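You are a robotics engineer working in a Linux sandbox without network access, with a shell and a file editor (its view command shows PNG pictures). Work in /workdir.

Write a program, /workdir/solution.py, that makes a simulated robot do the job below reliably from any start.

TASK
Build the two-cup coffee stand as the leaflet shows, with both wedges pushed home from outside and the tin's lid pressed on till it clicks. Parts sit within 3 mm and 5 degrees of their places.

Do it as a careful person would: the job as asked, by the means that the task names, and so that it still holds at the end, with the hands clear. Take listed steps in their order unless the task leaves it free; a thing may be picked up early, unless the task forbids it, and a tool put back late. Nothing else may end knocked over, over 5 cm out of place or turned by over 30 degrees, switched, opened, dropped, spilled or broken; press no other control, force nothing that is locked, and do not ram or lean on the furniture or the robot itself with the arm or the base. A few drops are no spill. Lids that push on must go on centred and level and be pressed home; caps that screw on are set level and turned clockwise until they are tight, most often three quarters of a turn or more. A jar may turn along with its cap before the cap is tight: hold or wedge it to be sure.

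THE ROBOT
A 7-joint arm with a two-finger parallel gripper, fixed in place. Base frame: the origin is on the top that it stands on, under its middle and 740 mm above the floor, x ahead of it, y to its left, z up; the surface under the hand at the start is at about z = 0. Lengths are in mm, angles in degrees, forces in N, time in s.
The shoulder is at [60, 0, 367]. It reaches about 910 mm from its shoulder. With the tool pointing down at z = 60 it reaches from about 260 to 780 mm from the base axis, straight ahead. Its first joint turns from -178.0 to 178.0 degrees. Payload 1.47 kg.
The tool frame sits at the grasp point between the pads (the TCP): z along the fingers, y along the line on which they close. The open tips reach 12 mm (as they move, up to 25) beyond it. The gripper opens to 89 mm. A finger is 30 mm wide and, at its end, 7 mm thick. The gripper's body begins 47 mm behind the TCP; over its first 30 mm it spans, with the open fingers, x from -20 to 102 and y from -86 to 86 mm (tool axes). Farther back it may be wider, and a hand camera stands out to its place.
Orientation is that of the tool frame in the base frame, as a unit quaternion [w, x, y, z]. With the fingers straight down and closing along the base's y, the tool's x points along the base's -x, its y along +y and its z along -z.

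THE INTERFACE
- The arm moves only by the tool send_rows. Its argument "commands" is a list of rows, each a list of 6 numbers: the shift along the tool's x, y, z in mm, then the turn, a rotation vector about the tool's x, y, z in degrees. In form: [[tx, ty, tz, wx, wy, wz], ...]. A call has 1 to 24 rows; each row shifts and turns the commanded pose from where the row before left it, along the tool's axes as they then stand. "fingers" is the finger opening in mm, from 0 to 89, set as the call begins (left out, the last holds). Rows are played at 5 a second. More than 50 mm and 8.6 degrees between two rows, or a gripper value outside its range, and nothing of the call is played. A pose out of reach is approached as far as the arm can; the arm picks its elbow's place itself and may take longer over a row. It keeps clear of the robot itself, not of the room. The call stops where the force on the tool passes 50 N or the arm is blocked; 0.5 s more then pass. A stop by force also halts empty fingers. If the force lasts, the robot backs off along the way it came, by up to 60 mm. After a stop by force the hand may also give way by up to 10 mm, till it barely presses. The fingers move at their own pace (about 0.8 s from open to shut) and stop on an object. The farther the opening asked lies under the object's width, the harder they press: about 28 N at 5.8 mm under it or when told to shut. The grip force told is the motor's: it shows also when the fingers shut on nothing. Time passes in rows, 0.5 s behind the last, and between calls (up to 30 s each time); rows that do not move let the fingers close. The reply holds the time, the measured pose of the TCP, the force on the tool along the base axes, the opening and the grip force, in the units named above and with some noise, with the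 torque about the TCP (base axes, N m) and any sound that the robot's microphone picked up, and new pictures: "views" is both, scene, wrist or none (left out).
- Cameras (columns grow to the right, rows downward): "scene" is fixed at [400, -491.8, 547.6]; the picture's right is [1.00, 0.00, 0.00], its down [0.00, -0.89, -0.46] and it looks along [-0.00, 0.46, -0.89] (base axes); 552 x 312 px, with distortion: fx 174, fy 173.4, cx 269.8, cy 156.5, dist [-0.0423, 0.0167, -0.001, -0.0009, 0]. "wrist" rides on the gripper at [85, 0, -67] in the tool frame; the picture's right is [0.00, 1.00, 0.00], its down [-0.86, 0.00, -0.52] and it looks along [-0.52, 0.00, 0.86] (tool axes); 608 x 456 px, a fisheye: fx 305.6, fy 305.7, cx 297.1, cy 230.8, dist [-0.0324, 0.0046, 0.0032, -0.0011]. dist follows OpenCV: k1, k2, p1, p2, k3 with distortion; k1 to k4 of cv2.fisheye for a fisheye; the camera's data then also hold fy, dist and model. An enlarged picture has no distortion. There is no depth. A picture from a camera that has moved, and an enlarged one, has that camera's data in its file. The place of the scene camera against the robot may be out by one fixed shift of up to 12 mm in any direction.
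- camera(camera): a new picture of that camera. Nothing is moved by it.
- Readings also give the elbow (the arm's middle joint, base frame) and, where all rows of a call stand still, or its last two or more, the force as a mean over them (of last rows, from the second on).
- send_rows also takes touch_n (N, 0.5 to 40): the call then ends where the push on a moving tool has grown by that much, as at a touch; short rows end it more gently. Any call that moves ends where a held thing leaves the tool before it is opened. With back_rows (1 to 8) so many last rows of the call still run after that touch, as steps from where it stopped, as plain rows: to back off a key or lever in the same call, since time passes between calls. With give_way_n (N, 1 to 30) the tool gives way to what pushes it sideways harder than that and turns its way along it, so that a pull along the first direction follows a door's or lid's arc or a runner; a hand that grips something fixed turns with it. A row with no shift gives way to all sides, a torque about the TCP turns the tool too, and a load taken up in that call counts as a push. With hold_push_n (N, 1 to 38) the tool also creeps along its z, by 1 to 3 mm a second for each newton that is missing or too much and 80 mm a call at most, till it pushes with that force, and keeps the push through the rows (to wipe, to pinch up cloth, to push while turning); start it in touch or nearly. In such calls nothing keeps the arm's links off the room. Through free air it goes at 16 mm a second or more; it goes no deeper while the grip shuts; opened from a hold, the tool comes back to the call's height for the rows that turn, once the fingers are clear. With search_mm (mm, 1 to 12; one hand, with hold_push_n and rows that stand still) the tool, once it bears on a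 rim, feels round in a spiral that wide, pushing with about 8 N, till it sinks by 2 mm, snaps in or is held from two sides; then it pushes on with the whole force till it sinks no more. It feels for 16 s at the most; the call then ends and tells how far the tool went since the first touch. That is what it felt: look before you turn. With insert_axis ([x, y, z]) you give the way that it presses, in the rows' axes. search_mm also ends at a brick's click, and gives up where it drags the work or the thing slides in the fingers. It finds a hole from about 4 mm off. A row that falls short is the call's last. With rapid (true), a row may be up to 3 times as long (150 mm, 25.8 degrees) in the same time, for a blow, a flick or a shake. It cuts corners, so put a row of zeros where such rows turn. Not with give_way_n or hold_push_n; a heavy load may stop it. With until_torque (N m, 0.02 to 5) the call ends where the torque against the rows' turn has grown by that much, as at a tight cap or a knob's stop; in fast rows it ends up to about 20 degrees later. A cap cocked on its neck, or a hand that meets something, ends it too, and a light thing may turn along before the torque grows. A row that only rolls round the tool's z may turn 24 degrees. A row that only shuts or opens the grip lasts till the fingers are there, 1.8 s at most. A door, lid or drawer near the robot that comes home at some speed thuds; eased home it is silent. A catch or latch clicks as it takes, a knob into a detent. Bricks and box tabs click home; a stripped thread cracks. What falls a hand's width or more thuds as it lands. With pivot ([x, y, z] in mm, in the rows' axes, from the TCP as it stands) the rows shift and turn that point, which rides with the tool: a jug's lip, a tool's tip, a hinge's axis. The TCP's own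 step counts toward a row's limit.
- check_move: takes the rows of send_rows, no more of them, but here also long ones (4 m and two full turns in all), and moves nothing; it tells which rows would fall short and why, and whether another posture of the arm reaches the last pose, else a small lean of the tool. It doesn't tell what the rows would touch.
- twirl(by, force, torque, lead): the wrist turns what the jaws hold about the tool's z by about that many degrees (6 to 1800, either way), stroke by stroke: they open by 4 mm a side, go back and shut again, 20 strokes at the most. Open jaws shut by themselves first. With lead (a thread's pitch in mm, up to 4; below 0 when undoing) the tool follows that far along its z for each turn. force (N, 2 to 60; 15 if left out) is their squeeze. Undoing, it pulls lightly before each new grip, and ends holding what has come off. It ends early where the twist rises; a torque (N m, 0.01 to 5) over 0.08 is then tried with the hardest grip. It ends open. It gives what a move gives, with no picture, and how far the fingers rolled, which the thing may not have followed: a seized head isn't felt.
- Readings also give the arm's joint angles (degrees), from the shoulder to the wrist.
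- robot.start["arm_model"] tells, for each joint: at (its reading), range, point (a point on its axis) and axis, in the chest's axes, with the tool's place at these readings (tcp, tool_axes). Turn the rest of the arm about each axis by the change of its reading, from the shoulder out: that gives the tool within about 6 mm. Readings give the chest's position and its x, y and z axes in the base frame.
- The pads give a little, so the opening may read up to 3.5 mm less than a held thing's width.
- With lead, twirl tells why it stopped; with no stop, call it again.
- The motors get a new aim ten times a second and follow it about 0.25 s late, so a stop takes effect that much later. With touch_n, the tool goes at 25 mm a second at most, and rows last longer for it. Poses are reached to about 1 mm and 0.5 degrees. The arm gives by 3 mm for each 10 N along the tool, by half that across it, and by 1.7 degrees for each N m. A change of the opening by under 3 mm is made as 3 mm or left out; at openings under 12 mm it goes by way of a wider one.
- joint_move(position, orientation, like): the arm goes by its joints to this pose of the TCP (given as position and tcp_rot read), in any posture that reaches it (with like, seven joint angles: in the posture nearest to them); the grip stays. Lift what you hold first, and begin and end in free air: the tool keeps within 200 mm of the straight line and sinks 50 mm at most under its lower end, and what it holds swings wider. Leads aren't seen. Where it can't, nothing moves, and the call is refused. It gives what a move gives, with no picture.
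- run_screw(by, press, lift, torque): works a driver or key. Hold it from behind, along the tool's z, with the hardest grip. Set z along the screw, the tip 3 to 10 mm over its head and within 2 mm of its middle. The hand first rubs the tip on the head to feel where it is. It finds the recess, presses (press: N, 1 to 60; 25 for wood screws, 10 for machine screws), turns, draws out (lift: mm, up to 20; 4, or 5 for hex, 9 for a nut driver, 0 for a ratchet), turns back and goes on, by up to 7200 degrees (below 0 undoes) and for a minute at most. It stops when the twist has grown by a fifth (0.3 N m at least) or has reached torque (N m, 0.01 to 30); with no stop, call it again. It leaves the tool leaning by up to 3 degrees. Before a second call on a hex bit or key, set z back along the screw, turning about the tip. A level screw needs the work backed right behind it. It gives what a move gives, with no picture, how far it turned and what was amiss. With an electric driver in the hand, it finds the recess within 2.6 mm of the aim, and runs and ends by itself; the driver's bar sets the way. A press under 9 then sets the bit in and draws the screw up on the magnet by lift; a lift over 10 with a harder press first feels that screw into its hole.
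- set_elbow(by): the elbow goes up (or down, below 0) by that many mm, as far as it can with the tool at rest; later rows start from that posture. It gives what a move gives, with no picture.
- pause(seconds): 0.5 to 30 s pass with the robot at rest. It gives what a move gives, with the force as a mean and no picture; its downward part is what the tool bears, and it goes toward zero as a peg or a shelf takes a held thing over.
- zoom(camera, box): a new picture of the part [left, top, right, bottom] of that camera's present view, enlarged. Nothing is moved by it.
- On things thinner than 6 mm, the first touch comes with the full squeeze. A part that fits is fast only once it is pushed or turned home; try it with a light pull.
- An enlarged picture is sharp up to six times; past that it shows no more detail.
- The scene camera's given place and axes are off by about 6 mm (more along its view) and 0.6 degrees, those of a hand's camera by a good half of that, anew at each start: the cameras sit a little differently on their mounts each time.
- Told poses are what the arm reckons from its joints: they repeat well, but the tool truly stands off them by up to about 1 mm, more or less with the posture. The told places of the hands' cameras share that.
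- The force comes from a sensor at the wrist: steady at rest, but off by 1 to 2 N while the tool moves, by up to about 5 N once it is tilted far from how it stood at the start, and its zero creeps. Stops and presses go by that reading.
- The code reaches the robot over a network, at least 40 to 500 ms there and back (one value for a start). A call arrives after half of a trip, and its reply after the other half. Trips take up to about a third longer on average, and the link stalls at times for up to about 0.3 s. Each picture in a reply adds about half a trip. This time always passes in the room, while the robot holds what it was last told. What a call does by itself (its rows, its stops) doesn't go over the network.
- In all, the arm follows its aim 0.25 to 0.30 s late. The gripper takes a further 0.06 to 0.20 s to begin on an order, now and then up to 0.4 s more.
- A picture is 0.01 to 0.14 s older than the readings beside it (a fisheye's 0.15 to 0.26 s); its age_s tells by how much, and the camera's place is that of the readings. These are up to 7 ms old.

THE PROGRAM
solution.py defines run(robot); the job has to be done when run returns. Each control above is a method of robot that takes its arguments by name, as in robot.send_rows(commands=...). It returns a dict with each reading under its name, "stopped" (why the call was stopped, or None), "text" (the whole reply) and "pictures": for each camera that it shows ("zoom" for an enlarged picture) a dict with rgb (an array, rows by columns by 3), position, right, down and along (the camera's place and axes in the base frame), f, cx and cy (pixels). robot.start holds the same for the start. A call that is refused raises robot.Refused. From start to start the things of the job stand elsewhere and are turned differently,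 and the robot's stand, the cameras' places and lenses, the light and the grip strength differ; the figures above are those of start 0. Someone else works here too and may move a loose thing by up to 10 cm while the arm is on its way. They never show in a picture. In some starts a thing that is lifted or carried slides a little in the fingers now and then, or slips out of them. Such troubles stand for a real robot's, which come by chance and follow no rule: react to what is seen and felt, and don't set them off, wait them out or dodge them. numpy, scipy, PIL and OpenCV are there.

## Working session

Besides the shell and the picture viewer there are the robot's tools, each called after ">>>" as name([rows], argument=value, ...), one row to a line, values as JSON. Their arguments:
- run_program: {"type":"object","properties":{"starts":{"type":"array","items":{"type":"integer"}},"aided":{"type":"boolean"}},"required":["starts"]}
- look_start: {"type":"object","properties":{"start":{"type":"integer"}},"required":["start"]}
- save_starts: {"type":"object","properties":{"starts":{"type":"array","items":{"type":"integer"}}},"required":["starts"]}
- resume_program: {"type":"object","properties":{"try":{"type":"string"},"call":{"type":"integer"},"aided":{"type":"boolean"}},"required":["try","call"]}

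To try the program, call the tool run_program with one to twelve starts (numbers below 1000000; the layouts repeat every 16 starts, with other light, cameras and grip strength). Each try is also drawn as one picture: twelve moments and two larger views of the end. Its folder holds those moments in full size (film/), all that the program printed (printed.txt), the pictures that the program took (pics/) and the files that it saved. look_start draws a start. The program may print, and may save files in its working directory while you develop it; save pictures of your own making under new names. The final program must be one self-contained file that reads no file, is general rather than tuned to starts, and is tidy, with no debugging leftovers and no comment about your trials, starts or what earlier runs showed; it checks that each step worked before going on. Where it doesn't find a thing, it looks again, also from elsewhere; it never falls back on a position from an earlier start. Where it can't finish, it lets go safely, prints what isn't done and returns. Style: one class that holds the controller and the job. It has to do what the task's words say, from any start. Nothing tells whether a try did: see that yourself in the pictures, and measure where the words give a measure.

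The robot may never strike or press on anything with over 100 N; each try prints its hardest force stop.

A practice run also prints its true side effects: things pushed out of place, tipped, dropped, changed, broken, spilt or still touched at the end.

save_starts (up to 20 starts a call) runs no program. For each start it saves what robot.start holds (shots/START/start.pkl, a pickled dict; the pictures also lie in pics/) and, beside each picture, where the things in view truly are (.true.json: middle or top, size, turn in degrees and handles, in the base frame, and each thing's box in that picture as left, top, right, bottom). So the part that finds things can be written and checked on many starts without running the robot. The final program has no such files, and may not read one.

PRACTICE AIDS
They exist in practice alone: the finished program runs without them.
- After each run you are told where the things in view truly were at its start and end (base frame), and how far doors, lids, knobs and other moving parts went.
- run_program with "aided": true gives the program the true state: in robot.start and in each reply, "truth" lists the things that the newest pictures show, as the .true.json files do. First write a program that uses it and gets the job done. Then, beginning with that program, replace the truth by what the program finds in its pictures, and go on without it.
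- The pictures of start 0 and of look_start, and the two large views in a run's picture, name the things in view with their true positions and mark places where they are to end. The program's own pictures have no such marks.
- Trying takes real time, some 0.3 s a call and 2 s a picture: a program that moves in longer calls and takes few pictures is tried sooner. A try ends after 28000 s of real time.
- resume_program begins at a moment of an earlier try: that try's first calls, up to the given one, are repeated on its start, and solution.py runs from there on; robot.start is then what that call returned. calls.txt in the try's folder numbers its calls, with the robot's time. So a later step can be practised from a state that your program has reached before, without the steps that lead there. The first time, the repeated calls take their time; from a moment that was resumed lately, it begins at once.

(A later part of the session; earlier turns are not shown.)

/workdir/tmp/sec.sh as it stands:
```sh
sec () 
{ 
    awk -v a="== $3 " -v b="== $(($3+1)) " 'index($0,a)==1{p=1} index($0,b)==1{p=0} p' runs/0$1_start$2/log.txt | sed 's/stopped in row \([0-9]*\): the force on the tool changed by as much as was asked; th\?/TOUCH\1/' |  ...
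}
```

>>> run_program(starts=[32,33,34,35,36,38], aided=true)

```text
start 32: the program ran to its end; ended at 1681 s after 1106 calls; force stops 0; side effects: none; picture: runs/039_start32/film.png
truly, at the start (base frame, mm): drip dish middle [319.0, -499.0, 8.0], turned -92.0 degrees; enamel cup middle [89.0, -437.0, 29.0], turned -98.0 degrees; stand upright middle [440.0, 195.0, 116.0], turned -90.0 degrees; locking wedge middle [166.0, -117.0, 12.0], turned -71.0 degrees; brass collar middle [174.0, -677.0, 11.0], turned -53.0 degrees; flannel coffee sock middle [433.0, -542.0, 72.0], turned -90.0 degrees; drip dish middle [320.0, -595.0, 8.0], turned -90.0 degrees; enamel cup middle [221.0, -531.0, 29.0], turned -107.0 degrees; stand upright middle [440.0, 130.0, 116.0], turned -90.0 degrees; locking wedge middle [204.0, -253.0, 12.0], turned 97.0 degrees; brass collar middle [359.0, -718.0, 11.0], turned -63.0 degrees; flannel coffee sock middle [433.0, -628.0, 72.0], turned -90.0 degrees; name rail middle [375.0, 95.0, 36.0], turned -90.0 degrees; stand top board middle [226.0, 75.0, 7.0], turned -103.0 degrees; painted crest middle [445.0, 55.0, 42.0], turned -90.0 degrees; wooden coffee scoop middle [448.0, -17.0, 62.0], turned -90.0 degrees
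truly, at the end (base frame, mm): drip dish middle [296.0, -170.0, 32.0], turned -65.0 degrees; enamel cup middle [182.0, -526.0, 22.0], turned 81.0 degrees; stand upright middle [337.0, -115.0, 120.0], turned -90.0 degrees; locking wedge middle [320.0, -481.0, 12.0], turned 49.0 degrees; brass collar middle [174.0, -677.0, 11.0], turned -53.0 degrees; flannel coffee sock middle [433.0, -542.0, 72.0], turned -90.0 degrees; drip dish middle [297.0, -260.0, 32.0], turned -31.0 degrees; enamel cup middle [285.0, -260.0, 57.0], turned -89.0 degrees; stand upright middle [337.0, -315.0, 120.0], turned -90.0 degrees; locking wedge middle [120.0, -562.0, 12.0], turned 67.0 degrees; brass collar middle [359.0, -718.0, 11.0], turned -63.0 degrees; name rail middle [353.0, -216.0, 164.0], turned -90.0 degrees; stand top board middle [274.0, 100.0, 7.0], turned -97.0 degrees; painted crest middle [445.0, 55.0, 42.0], turned -90.0 degrees; wooden coffee scoop middle [358.0, -376.0, 66.0], turned -90.0 degrees; small coffee tin middle [291.0, -377.0, 51.0], turned -40.0 degrees
trouble 203 the cup slipped out of the fingers
trouble 218 the hand has no room to take the cup
trouble 225 the hand has no room to take the cup
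trouble 232 the hand has no room to take the cup
trouble 239 the hand has no room to take the cup
gave up cup the hand has no room to take the cup
trouble 375 the scoop slipped out of the fingers
trouble 406 the hand has no room to take the scoop
trouble 415 the hand has no room to take the scoop
trouble 424 the hand has no room to take the scoop
trouble 433 the hand has no room to take the scoop
trouble 761 the hand has no room to take the board
trouble 830 the hand has no room to take the board
trouble 899 the hand has no room to take the board
trouble 968 the hand has no room to take the board
trouble 1037 the hand has no room to take the board
gave up board the hand has no room to take the board
FAILED at 11 1106 RuntimeError('the hand has no room to take the board')

start 33: the program ran to its end; ended at 1513 s after 934 calls; force stops 0; side effects: none; picture: runs/039_start33/film.png
truly, at the start (base frame, mm): drip dish middle [321.0, -502.0, 8.0], turned -84.0 degrees; enamel cup middle [95.0, -457.0, 29.0], turned -95.0 degrees; stand upright middle [440.0, 195.0, 116.0], turned -90.0 degrees; locking wedge middle [150.0, -154.0, 12.0], turned -82.0 degrees; brass collar middle [113.0, -679.0, 11.0], turned -62.0 degrees; flannel coffee sock middle [433.0, -542.0, 72.0], turned -90.0 degrees; drip dish middle [324.0, -641.0, 8.0], turned -82.0 degrees; enamel cup middle [222.0, -508.0, 29.0], turned -97.0 degrees; stand upright middle [440.0, 130.0, 116.0], turned -90.0 degrees; locking wedge middle [196.0, -317.0, 12.0], turned 74.0 degrees; brass collar middle [225.0, -610.0, 11.0], turned -79.0 degrees; flannel coffee sock middle [433.0, -628.0, 72.0], turned -90.0 degrees; name rail middle [375.0, 95.0, 36.0], turned -90.0 degrees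; stand top board middle [200.0, 83.0, 7.0], turned -81.0 degrees; painted crest middle [445.0, 55.0, 42.0], turned -90.0 degrees; wooden coffee scoop middle [448.0, -17.0, 62.0], turned -90.0 degrees
truly, at the end (base frame, mm): drip dish middle [297.0, -171.0, 32.0], turned 6.0 degrees; enamel cup middle [285.0, -171.0, 57.0], turned -90.0 degrees; stand upright middle [337.0, -115.0, 120.0], turned -90.0 degrees; locking wedge middle [328.0, -116.0, 215.0], turned -90.0 degrees; brass collar middle [113.0, -679.0, 11.0], turned -62.0 degrees; flannel coffee sock middle [433.0, -542.0, 72.0], turned -90.0 degrees; drip dish middle [297.0, -260.0, 32.0], turned -56.0 degrees; enamel cup middle [286.0, -261.0, 57.0], turned -90.0 degrees; stand upright middle [337.0, -315.0, 120.0], turned -90.0 degrees; locking wedge middle [328.0, -315.0, 215.0], turned 90.0 degrees; brass collar middle [225.0, -610.0, 11.0], turned -79.0 degrees; flannel coffee sock middle [433.0, -628.0, 72.0], turned -90.0 degrees; name rail middle [353.0, -215.0, 164.0], turned -90.0 degrees; stand top board middle [312.0, -215.0, 195.0], turned -90.0 degrees; painted crest middle [445.0, 55.0, 42.0], turned -90.0 degrees; wooden coffee scoop middle [251.0, -63.0, 6.0], turned -96.0 degrees
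trouble 203 the cup slipped out of the fingers
trouble 330 the scoop slipped out of the fingers
trouble 349 the hand has no room to take the scoop
trouble 359 the hand has no room to take the scoop
trouble 369 the hand has no room to take the scoop
trouble 379 the hand has no room to take the scoop
gave up scoop the hand has no room to take the scoop
trouble 621 a move ended early: stopped in row 2: the force on the tool changed by
trouble 673 the wedge slipped out of the fingers
trouble 742 a pose is out of reach
trouble 836 the crest slipped out of the fingers
trouble 860 the crest slipped out of the fingers
trouble 884 the crest slipped out of the fingers
trouble 908 the crest slipped out of the fingers
gave up crest the crest slipped out of the fingers
FAILED at 14 934 RuntimeError('a move ended early: stopped in row 1: the held thing left the tool; the commanded pose is now the measured one')

start 34: the program ran to its end; ended at 1730 s after 1139 calls; force stops 0; side effects: none; picture: runs/039_start34/film.png
truly, at the start (base frame, mm): drip dish middle [293.0, -504.0, 8.0], turned -81.0 degrees; enamel cup middle [82.0, -439.0, 29.0], turned -86.0 degrees; stand upright middle [440.0, 195.0, 116.0], turned -90.0 degrees; locking wedge middle [88.0, -182.0, 12.0], turned -57.0 degrees; brass collar middle [157.0, -723.0, 11.0], turned -81.0 degrees; flannel coffee sock middle [433.0, -542.0, 72.0], turned -90.0 degrees; drip dish middle [300.0, -629.0, 8.0], turned -81.0 degrees; enamel cup middle [141.0, -593.0, 29.0], turned -113.0 degrees; stand upright middle [440.0, 130.0, 116.0], turned -90.0 degrees; locking wedge middle [200.0, -306.0, 12.0], turned 86.0 degrees; brass collar middle [270.0, -722.0, 11.0], turned -87.0 degrees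; flannel coffee sock middle [433.0, -628.0, 72.0], turned -90.0 degrees; name rail middle [375.0, 95.0, 36.0], turned -90.0 degrees; stand top board middle [206.0, 70.0, 7.0], turned -92.0 degrees; painted crest middle [445.0, 55.0, 42.0], turned -90.0 degrees; wooden coffee scoop middle [448.0, -17.0, 62.0], turned -90.0 degrees
truly, at the end (base frame, mm): stand upright middle [337.0, -115.0, 120.0], turned -90.0 degrees; locking wedge middle [328.0, -314.0, 215.0], turned 90.0 degrees; brass collar middle [297.0, -260.0, 200.0], turned -53.0 degrees; flannel coffee sock middle [271.0, -171.0, 173.0], turned -90.0 degrees; stand upright middle [337.0, -315.0, 120.0], turned -90.0 degrees; locking wedge middle [328.0, -116.0, 215.0], turned -90.0 degrees; brass collar middle [297.0, -171.0, 200.0], turned -153.0 degrees; flannel coffee sock middle [270.0, -260.0, 173.0], turned -90.0 degrees; name rail middle [354.0, -215.0, 164.0], turned -90.0 degrees; stand top board middle [312.0, -215.0, 195.0], turned -90.0 degrees; painted crest middle [351.0, -215.0, 220.0], turned -90.0 degrees; wooden coffee scoop middle [358.0, -376.0, 66.0], turned -90.0 degrees; small coffee tin middle [291.0, -377.0, 51.0], turned -91.0 degrees; coffee tin lid middle [291.0, -377.0, 90.0], turned -49.0 degrees; coffee stand base middle [315.0, -250.0, 14.0], turned -90.0 degrees
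trouble 236 the cup slipped out of the fingers
trouble 394 the scoop slipped out of the fingers
trouble 413 the hand has no room to take the scoop
trouble 846 the crest slipped out of the fingers
trouble 929 the collar slipped out of the fingers
trouble 1045 the sock slipped out of the fingers

start 35: the program ran to its end; ended at 3345 s after 1714 calls; force stops 0; side effects: none; picture: runs/039_start35/film.png
truly, at the start (base frame, mm): drip dish middle [300.0, -479.0, 8.0], turned -98.0 degrees; enamel cup middle [88.0, -462.0, 29.0], turned -67.0 degrees; stand upright middle [440.0, 195.0, 116.0], turned -90.0 degrees; locking wedge middle [123.0, -173.0, 12.0], turned -68.0 degrees; brass collar middle [233.0, -695.0, 11.0], turned -86.0 degrees; flannel coffee sock middle [433.0, -542.0, 72.0], turned -90.0 degrees; drip dish middle [251.0, -589.0, 8.0], turned -106.0 degrees; enamel cup middle [121.0, -567.0, 29.0], turned -98.0 degrees; stand upright middle [440.0, 130.0, 116.0], turned -90.0 degrees; locking wedge middle [186.0, -195.0, 12.0], turned 61.0 degrees; brass collar middle [375.0, -719.0, 11.0], turned -104.0 degrees; flannel coffee sock middle [433.0, -628.0, 72.0], turned -90.0 degrees; name rail middle [375.0, 95.0, 36.0], turned -90.0 degrees; stand top board middle [234.0, 112.0, 7.0], turned -105.0 degrees; painted crest middle [445.0, 55.0, 42.0], turned -90.0 degrees; wooden coffee scoop middle [448.0, -17.0, 62.0], turned -90.0 degrees
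truly, at the end (base frame, mm): stand upright middle [337.0, -115.0, 120.0], turned -90.0 degrees; locking wedge middle [328.0, -116.0, 215.0], turned -90.0 degrees; brass collar middle [298.0, -170.0, 200.0], turned 119.0 degrees; flannel coffee sock middle [271.0, -170.0, 173.0], turned -90.0 degrees; drip dish middle [297.0, -261.0, 32.0], turned -105.0 degrees; enamel cup middle [285.0, -261.0, 57.0], turned -91.0 degrees; stand upright middle [337.0, -315.0, 120.0], turned -90.0 degrees; locking wedge middle [328.0, -314.0, 215.0], turned 90.0 degrees; brass collar middle [298.0, -261.0, 200.0], turned -75.0 degrees; flannel coffee sock middle [270.0, -261.0, 173.0], turned -90.0 degrees; name rail middle [353.0, -215.0, 164.0], turned -90.0 degrees; stand top board middle [313.0, -215.0, 195.0], turned -90.0 degrees; painted crest middle [417.0, 57.0, 27.0], turned -84.0 degrees; wooden coffee scoop middle [360.0, -59.0, 6.0], turned 45.0 degrees; small coffee tin middle [292.0, -377.0, 51.0], turned -97.0 degrees; coffee tin lid middle [292.0, -377.0, 90.0], turned -112.0 degrees
trouble 88 the dish slipped out of the fingers
trouble 249 the cup slipped out of the fingers
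trouble 385 the scoop slipped out of the fingers
trouble 410 the hand has no room to take the scoop
trouble 420 the hand has no room to take the scoop
trouble 430 the hand has no room to take the scoop
trouble 440 the hand has no room to take the scoop
gave up scoop the hand has no room to take the scoop
trouble 760 the crest slipped out of the fingers
trouble 901 the crest is nowhere to be seen
trouble 1012 the crest is nowhere to be seen
trouble 1127 the crest is nowhere to be seen
trouble 1238 the crest is nowhere to be seen
gave up crest the crest is nowhere to be seen
trouble 1390 the collar slipped out of the fingers
trouble 1491 the collar slipped out of the fingers
trouble 1585 the sock slipped out of the fingers

start 36: the program ran to its end; ended at 1595 s after 1052 calls; force stops 0; side effects: none; picture: runs/039_start36/film.png
truly, at the start (base frame, mm): drip dish middle [292.0, -509.0, 8.0], turned -89.0 degrees; enamel cup middle [161.0, -476.0, 29.0], turned -110.0 degrees; stand upright middle [440.0, 195.0, 116.0], turned -90.0 degrees; locking wedge middle [131.0, -173.0, 12.0], turned -73.0 degrees; brass collar middle [214.0, -725.0, 11.0], turned -113.0 degrees; flannel coffee sock middle [433.0, -542.0, 72.0], turned -90.0 degrees; drip dish middle [307.0, -600.0, 8.0], turned -97.0 degrees; enamel cup middle [180.0, -594.0, 29.0], turned -81.0 degrees; stand upright middle [440.0, 130.0, 116.0], turned -90.0 degrees; locking wedge middle [183.0, -182.0, 12.0], turned 108.0 degrees; brass collar middle [312.0, -721.0, 11.0], turned -102.0 degrees; flannel coffee sock middle [433.0, -628.0, 72.0], turned -90.0 degrees; name rail middle [375.0, 95.0, 36.0], turned -90.0 degrees; stand top board middle [241.0, 97.0, 7.0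], turned -86.0 degrees; painted crest middle [445.0, 55.0, 42.0], turned -90.0 degrees; wooden coffee scoop middle [448.0, -17.0, 62.0], turned -90.0 degrees
truly, at the end (base frame, mm): drip dish middle [296.0, -170.0, 32.0], turned -95.0 degrees; enamel cup middle [285.0, -170.0, 57.0], turned -89.0 degrees; stand upright middle [337.0, -115.0, 120.0], turned -90.0 degrees; locking wedge middle [328.0, -116.0, 215.0], turned -90.0 degrees; brass collar middle [297.0, -260.0, 200.0], turned -88.0 degrees; flannel coffee sock middle [270.0, -169.0, 173.0], turned -87.0 degrees; drip dish middle [298.0, -261.0, 32.0], turned -98.0 degrees; enamel cup middle [286.0, -261.0, 57.0], turned -90.0 degrees; stand upright middle [337.0, -315.0, 120.0], turned -90.0 degrees; locking wedge middle [328.0, -314.0, 215.0], turned 90.0 degrees; brass collar middle [297.0, -170.0, 200.0], turned -167.0 degrees; flannel coffee sock middle [270.0, -260.0, 173.0], turned -90.0 degrees; name rail middle [354.0, -215.0, 164.0], turned -90.0 degrees; stand top board middle [312.0, -215.0, 195.0], turned -90.0 degrees; painted crest middle [351.0, -215.0, 220.0], turned -90.0 degrees; wooden coffee scoop middle [358.0, -376.0, 66.0], turned -89.0 degrees
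trouble 204 the cup slipped out of the fingers
trouble 331 the scoop slipped out of the fingers
trouble 621 a move ended early: stopped in row 2: the force on the tool changed by
trouble 752 the crest slipped out of the fingers
trouble 835 the collar slipped out of the fingers
trouble 954 the sock slipped out of the fingers

start 38: the program ran to its end; ended at 1519 s after 1058 calls; force stops 0; side effects: none; picture: runs/039_start38/film.png
truly, at the start (base frame, mm): drip dish middle [288.0, -476.0, 8.0], turned -95.0 degrees; enamel cup middle [179.0, -472.0, 29.0], turned -117.0 degrees; stand upright middle [440.0, 195.0, 116.0], turned -90.0 degrees; locking wedge middle [212.0, -118.0, 12.0], turned -92.0 degrees; brass collar middle [221.0, -719.0, 11.0], turned -117.0 degrees; flannel coffee sock middle [433.0, -542.0, 72.0], turned -90.0 degrees; drip dish middle [266.0, -607.0, 8.0], turned -76.0 degrees; enamel cup middle [163.0, -602.0, 29.0], turned -73.0 degrees; stand upright middle [440.0, 130.0, 116.0], turned -90.0 degrees; locking wedge middle [136.0, -248.0, 12.0], turned 98.0 degrees; brass collar middle [311.0, -712.0, 11.0], turned -81.0 degrees; flannel coffee sock middle [433.0, -628.0, 72.0], turned -90.0 degrees; name rail middle [375.0, 95.0, 36.0], turned -90.0 degrees; stand top board middle [217.0, 67.0, 7.0], turned -84.0 degrees; painted crest middle [445.0, 55.0, 42.0], turned -90.0 degrees; wooden coffee scoop middle [448.0, -17.0, 62.0], turned -90.0 degrees
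truly, at the end (base frame, mm): drip dish middle [297.0, -170.0, 32.0], turned -97.0 degrees; enamel cup middle [286.0, -170.0, 57.0], turned -91.0 degrees; stand upright middle [337.0, -115.0, 120.0], turned -90.0 degrees; locking wedge middle [282.0, -486.0, 12.0], turned -108.0 degrees; brass collar middle [221.0, -719.0, 11.0], turned -117.0 degrees; flannel coffee sock middle [433.0, -542.0, 72.0], turned -90.0 degrees; drip dish middle [296.0, -261.0, 32.0], turned -77.0 degrees; enamel cup middle [285.0, -260.0, 57.0], turned -90.0 degrees; stand upright middle [337.0, -315.0, 120.0], turned -90.0 degrees; locking wedge middle [136.0, -248.0, 12.0], turned 98.0 degrees; brass collar middle [311.0, -712.0, 11.0], turned -81.0 degrees; flannel coffee sock middle [433.0, -628.0, 72.0], turned -90.0 degrees; name rail middle [353.0, -216.0, 164.0], turned -90.0 degrees; stand top board middle [272.0, 96.0, 7.0], turned -86.0 degrees; painted crest middle [445.0, 55.0, 42.0], turned -89.0 degrees; wooden coffee scoop middle [357.0, -376.0, 66.0], turned -90.0 degrees
trouble 179 the cup slipped out of the fingers
trouble 306 the scoop slipped out of the fingers
trouble 476 the upright does not go home
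trouble 713 the hand has no room to take the board
trouble 782 the hand has no room to take the board
trouble 851 the hand has no room to take the board
trouble 920 the hand has no room to take the board
trouble 989 the hand has no room to take the board
gave up board the hand has no room to take the board
FAILED at 11 1058 RuntimeError('the hand has no room to take the board')
```

```bash
cd /workdir; sec(){ awk -v a="== $3 " -v b="== $(($3+1)) " 'index($0,a)==1{p=1} index($0,b)==1{p=0} p' runs/0$1_start$2/log.txt | sed 's/stopped in row \([0-9]*\): the force on the tool changed by as much as was asked; th\?/TOUCH\1/' | cut -c1-${5:-170} | head -${4:-30}; }; declare -f sec > tmp/sec.sh; sec 39 38 11 26; echo; sec 39 33 11 22; echo; sec 39 36 11 18
```

```text
== 11 board: call 610 t 899.2 cpu 123
 v115 cup ok 0.87 at [ 296.6 -170.1   28.9   -2.3   -0.    -0.5] d [ 0.9 -1.  -0.  -0.   0.  -1.1] TRUE[-0.2 -0.5 -0.9] y1 t0/0
 v116 cup ok 0.79 at [ 296.6 -260.2   27.5   -0.1    0.1   -0.3] d [ 0.5 -0.4 -0.  -0.  -0.   0.4] TRUE[-1.2  0.   0.5] y0 t0/0
 grip board #2 lean 25 yaw -173 spin None room 25.0
 v117 board ok 0.79 at [218.1  67.1  -0.    6.3  -0.   -0. ] d [-0.1 -0.4 -0.  -0.  -0.  -0.2] TRUE[-1.1 -0.1  0. ] y0 t0/0
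 v118 board ok 0.68 at [218.5  66.8  -0.    6.2  -0.    0. ] d [ 0.4 -0.4 -0.   0.  -0.  -0.1] TRUE[-1.5  0.2  0. ] y0 t0/0
 spot [280.   100.     0.    -3.79   0.     0.  ] 0.2
   #625 t921.8 send_ {'touch_n': 12} p[262.5, 97.3, 32.3] F[0.8, 0.0, 0.3] w47.2/0.4 q[16, 20, 4, 155, 16, 29, 7] TOUCH3 
 grip board #2 lean 25 yaw 177 spin None room 25.0
 v119 board MISS 0.31 at [277.2  96.1   1.1   1.1  -0.   -0. ] d [ 3.  -0.5 -0.   0.  -0.   3.9] TRUE[-5.2 -0.1 -1.1] y3 t0/0
FIND AGAIN board [274.23  96.72   1.11  -2.83  -0.03  -0.01] near [274.22  96.72   8.11]
 make_out v[120, 121] board at [274.  97.   8.] 1  -> False 0.50 [274.2  96.7   1.1  -2.8  -0.   -0. ]  TRUE[-2.2 -0.7 -1.1] y7 t0/0 cpu 1
 make_out v[123, 124] board at [274. 100.   7.] 1254 [1.0, 0.97, 1.0, 1.0, 0.97, 1.0, 1.0, 1.0, 1.0, 0.97] -> True 1.00 [ 272.4   97.    13.6 -176.    -0.2  179.9]  TRUE[
FOUND [ 272.39   97.03   13.62 -175.96   -0.16  179.92]
 grip board #0 lean 0 yaw -176 spin None room 25.0
 v125 board ok 0.92 at [ 272.7   96.6   13.6 -176.1   -0.2  179.9] d [-0.3 -0.5 -0.  -0.  -0.   0.2] TRUE[-0.7 -0.6  0.4] y-180 t0/180
   #664 t995.1 send_ {'touch_n': 4} p[288.4, 97.4, 34.8] F[0.1, 0.5, 0.9] w62.0/0.0 q[23, 17, 0, 170, 0, -7, 19] TOUCH1 
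FIND AGAIN board [ 272.71   96.58   13.62 -176.13   -0.16  179.92] near [272.69  96.58   6.62]
 make_out v[126, 127] board at [273.  97.   7.] 1  -> True 0.96 [ 272.3   97.3   13.4 -175.9   -0.1 -180. ]  TRUE[-0.3 -1.3  0.6] y180 t0/180 cpu 1
FOUND [ 272.27   97.3    13.35 -175.93   -0.11 -179.98]
 grip board #1 lean 0 yaw 4 spin None room 23.0
 v128 board ok 0.94 at [ 271.6   96.9   13.4 -176.2   -0.1 -180. ] d [ 0.7 -0.4  0.  -0.   0.   0.3] TRUE[ 0.4 -0.9  0.6] y-180 t0/180
   #683 t1022.1 send_ {'touch_n': 4} p[287.0, 97.2, 34.8] F[0.3, 0.0, -0.3] w62.0/0.1 q[21, 18, 6, 170, 14, -7, -171] TOUCH1 
FIND AGAIN board [ 271.58   96.87   13.35 -176.18   -0.11 -179.98] near [271.57  96.86   6.35]
 make_out v[129, 130] board at [272.  97.   6.] 1  -> True 0.97 [ 272.3   97.1   13.4 -175.9   -0.2  180. ]  TRUE[-0.2 -1.1  0.6] y180 t0/180 cpu 1
FOUND [ 272.25   97.15   13.42 -175.94   -0.17  179.99]

== 11 board: call 523 t 820.8 cpu 108
 v111 cup ok 0.91 at [ 295.1 -262.3   28.3   -1.    -0.1   -0.7] d [-0.2 -0.2 -0.  -0.   0.  -0.7] TRUE[ 1.4  0.8 -0.2] y1 t0/1
 v112 cup ok 0.87 at [ 294.3 -172.4   28.8   -0.9    0.3   -0.3] d [ 0.3 -0.1  0.   0.   0.  -0.9] TRUE[ 1.   1.1 -0.8] y1 t0/0
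 grip board #2 lean 25 yaw -171 spin None room 19.5
 v113 board ok 0.80 at [200.5  82.2  -0.    9.3  -0.   -0. ] d [ 0.6  1.3 -0.   0.  -0.   0.2] TRUE[-0.5  0.8  0. ] y0 t0/0
 v114 board ok 0.86 at [200.   82.6  -0.    9.4  -0.    0. ] d [-0.4  0.5 -0.   0.  -0.   0.1] TRUE[-0.   0.4  0. ] y0 t0/0
 spot [280.   100.     0.    -0.58   0.     0.  ] 0.2
 grip board #0 lean 0 yaw 180 spin 0 room 25.0
 v115 board ok 0.50 at [278.5  99.1   0.3   3.5   0.1  -0.1] d [-2.3 -1.4 -0.  -0.  -0.   3.9] TRUE[-0.5  0.9 -0.3] y1 t0/0
 v116 board ok 0.93 at [278.6  99.5   0.3   4.9   0.1  -0.1] d [ 0.1  0.5  0.  -0.  -0.   1.4] TRUE[-0.6  0.5 -0.3] y0 t0/0
 v117 held board 0.43 0.51 at [ 312.2 -217.   276.    -0.4    0.1   -0.2] d [ 1.1 -0.2 -0.  -0.1  0.4  0.1] TRUE[-0.2  0.9 -0. ] y-1 t0/0
 v118 held board 0.80 0.80 at [ 327.8 -243.7  276.5   -0.7    0.    -0.2] d [-0.1  0.   0.1 -0.   0.4  0. ] TRUE[ 0.2  0.7 -0.5] y0 t0/0
  before press [ 0.91  0.39 -1.11 -0.04  0.08 -0.33]
   #568 t891.9 send_ {'touch_n': 10} p[296.3, -216.6, 213.8] F[-0.5, 0.4, -3.0] w45.6/27.4 q[-40, -19, -3, 156, -2, 42, -41] TOUCH5 
  after press [ 1.26 -0.21 -1.15 -0.04  0.19 -0.33]
 v119 board ok 0.74 at [ 312.4 -216.3  188.4   -0.3   -0.3    0.2] d [ 0.8  0.3 -0.9  0.2 -0.3 -0.3] TRUE[ 0.6  1.3 -0.4] y0 t0/0
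  SEATED board [ 0.8  0.3 -0.9  0.2 -0.3 -0.3] nominal [ 0.78  0.26 -0.85] []

== 11 board: call 548 t 828.7 cpu 118
 v111 cup ok 0.88 at [ 295.  -169.8   27.6    0.4    0.1   -0.5] d [ 0.4 -0.5 -0.   0.   0.  -0.1] TRUE[ 0.4 -0.4  0.4] y1 t0/1
 v112 cup ok 0.87 at [ 295.6 -261.    28.2   -1.4   -0.1   -1. ] d [ 0.1 -0.7 -0.  -0.   0.  -1.1] TRUE[ 0.9 -0.8 -0.2] y1 t0/1
 grip board #2 lean 25 yaw -176 spin None room 25.0
 v113 board ok 0.95 at [241.5  97.1  -0.    3.9  -0.   -0. ] d [ 1.5 -0.1 -0.   0.  -0.   0. ] TRUE[-0.5 -0.1  0. ] y0 t0/0
 v114 board ok 0.84 at [241.2  96.8   0.    4.    0.   -0. ] d [-0.3 -0.3  0.  -0.   0.   0.1] TRUE[-0.2  0.2 -0. ] y0 t0/0
 spot [280.   100.     0.     4.01   0.     0.  ] 0.1
 grip board #0 lean 0 yaw -176 spin 0 room 25.0
 v115 board ok 0.96 at [277.4  99.7   0.4   3.9   0.   -0. ] d [-3.2  0.3  0.   0.  -0.  -0.1] TRUE[-0.4 -0.7 -0.4] y0 t0/0
 v116 board ok 0.92 at [277.5  99.2   0.4   3.9   0.   -0. ] d [ 0.1 -0.5  0.   0.   0.   0. ] TRUE[-0.5 -0.2 -0.4] y0 t0/0
 v117 held board 0.94 0.94 at [ 313.1 -215.3  276.9    0.1    0.1    0.1] d [ 0.5 -0.  -0.  -0.   0.1  0.1] TRUE[-1.1  0.3  0.1] y0 t0/0
  before press [ 0.72 -0.42 -1.05 -0.02 -0.11  0.09]
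   #590 t891.3 send_ {'touch_n': 10} p[296.5, -215.1, 214.4] F[0.5, 0.4, -2.2] w45.6/27.9 q[-40, -19, -3, 156, -1, 42, -42] TOUCH5 
  after press [ 0.67 -0.28 -1.08  0.09  0.01  0.09]
 v118 board ok 0.85 at [ 312.9 -215.   188.5    0.1    0.     0.2] d [ 0.6 -0.2 -0.8  0.2  0.   0.1] TRUE[-0.9  0.  -0.5] y0 t0/0
  SEATED board [ 0.6 -0.2 -0.8  0.2  0.   0.1] nominal [ 0.58 -0.22 -0.81] []
```

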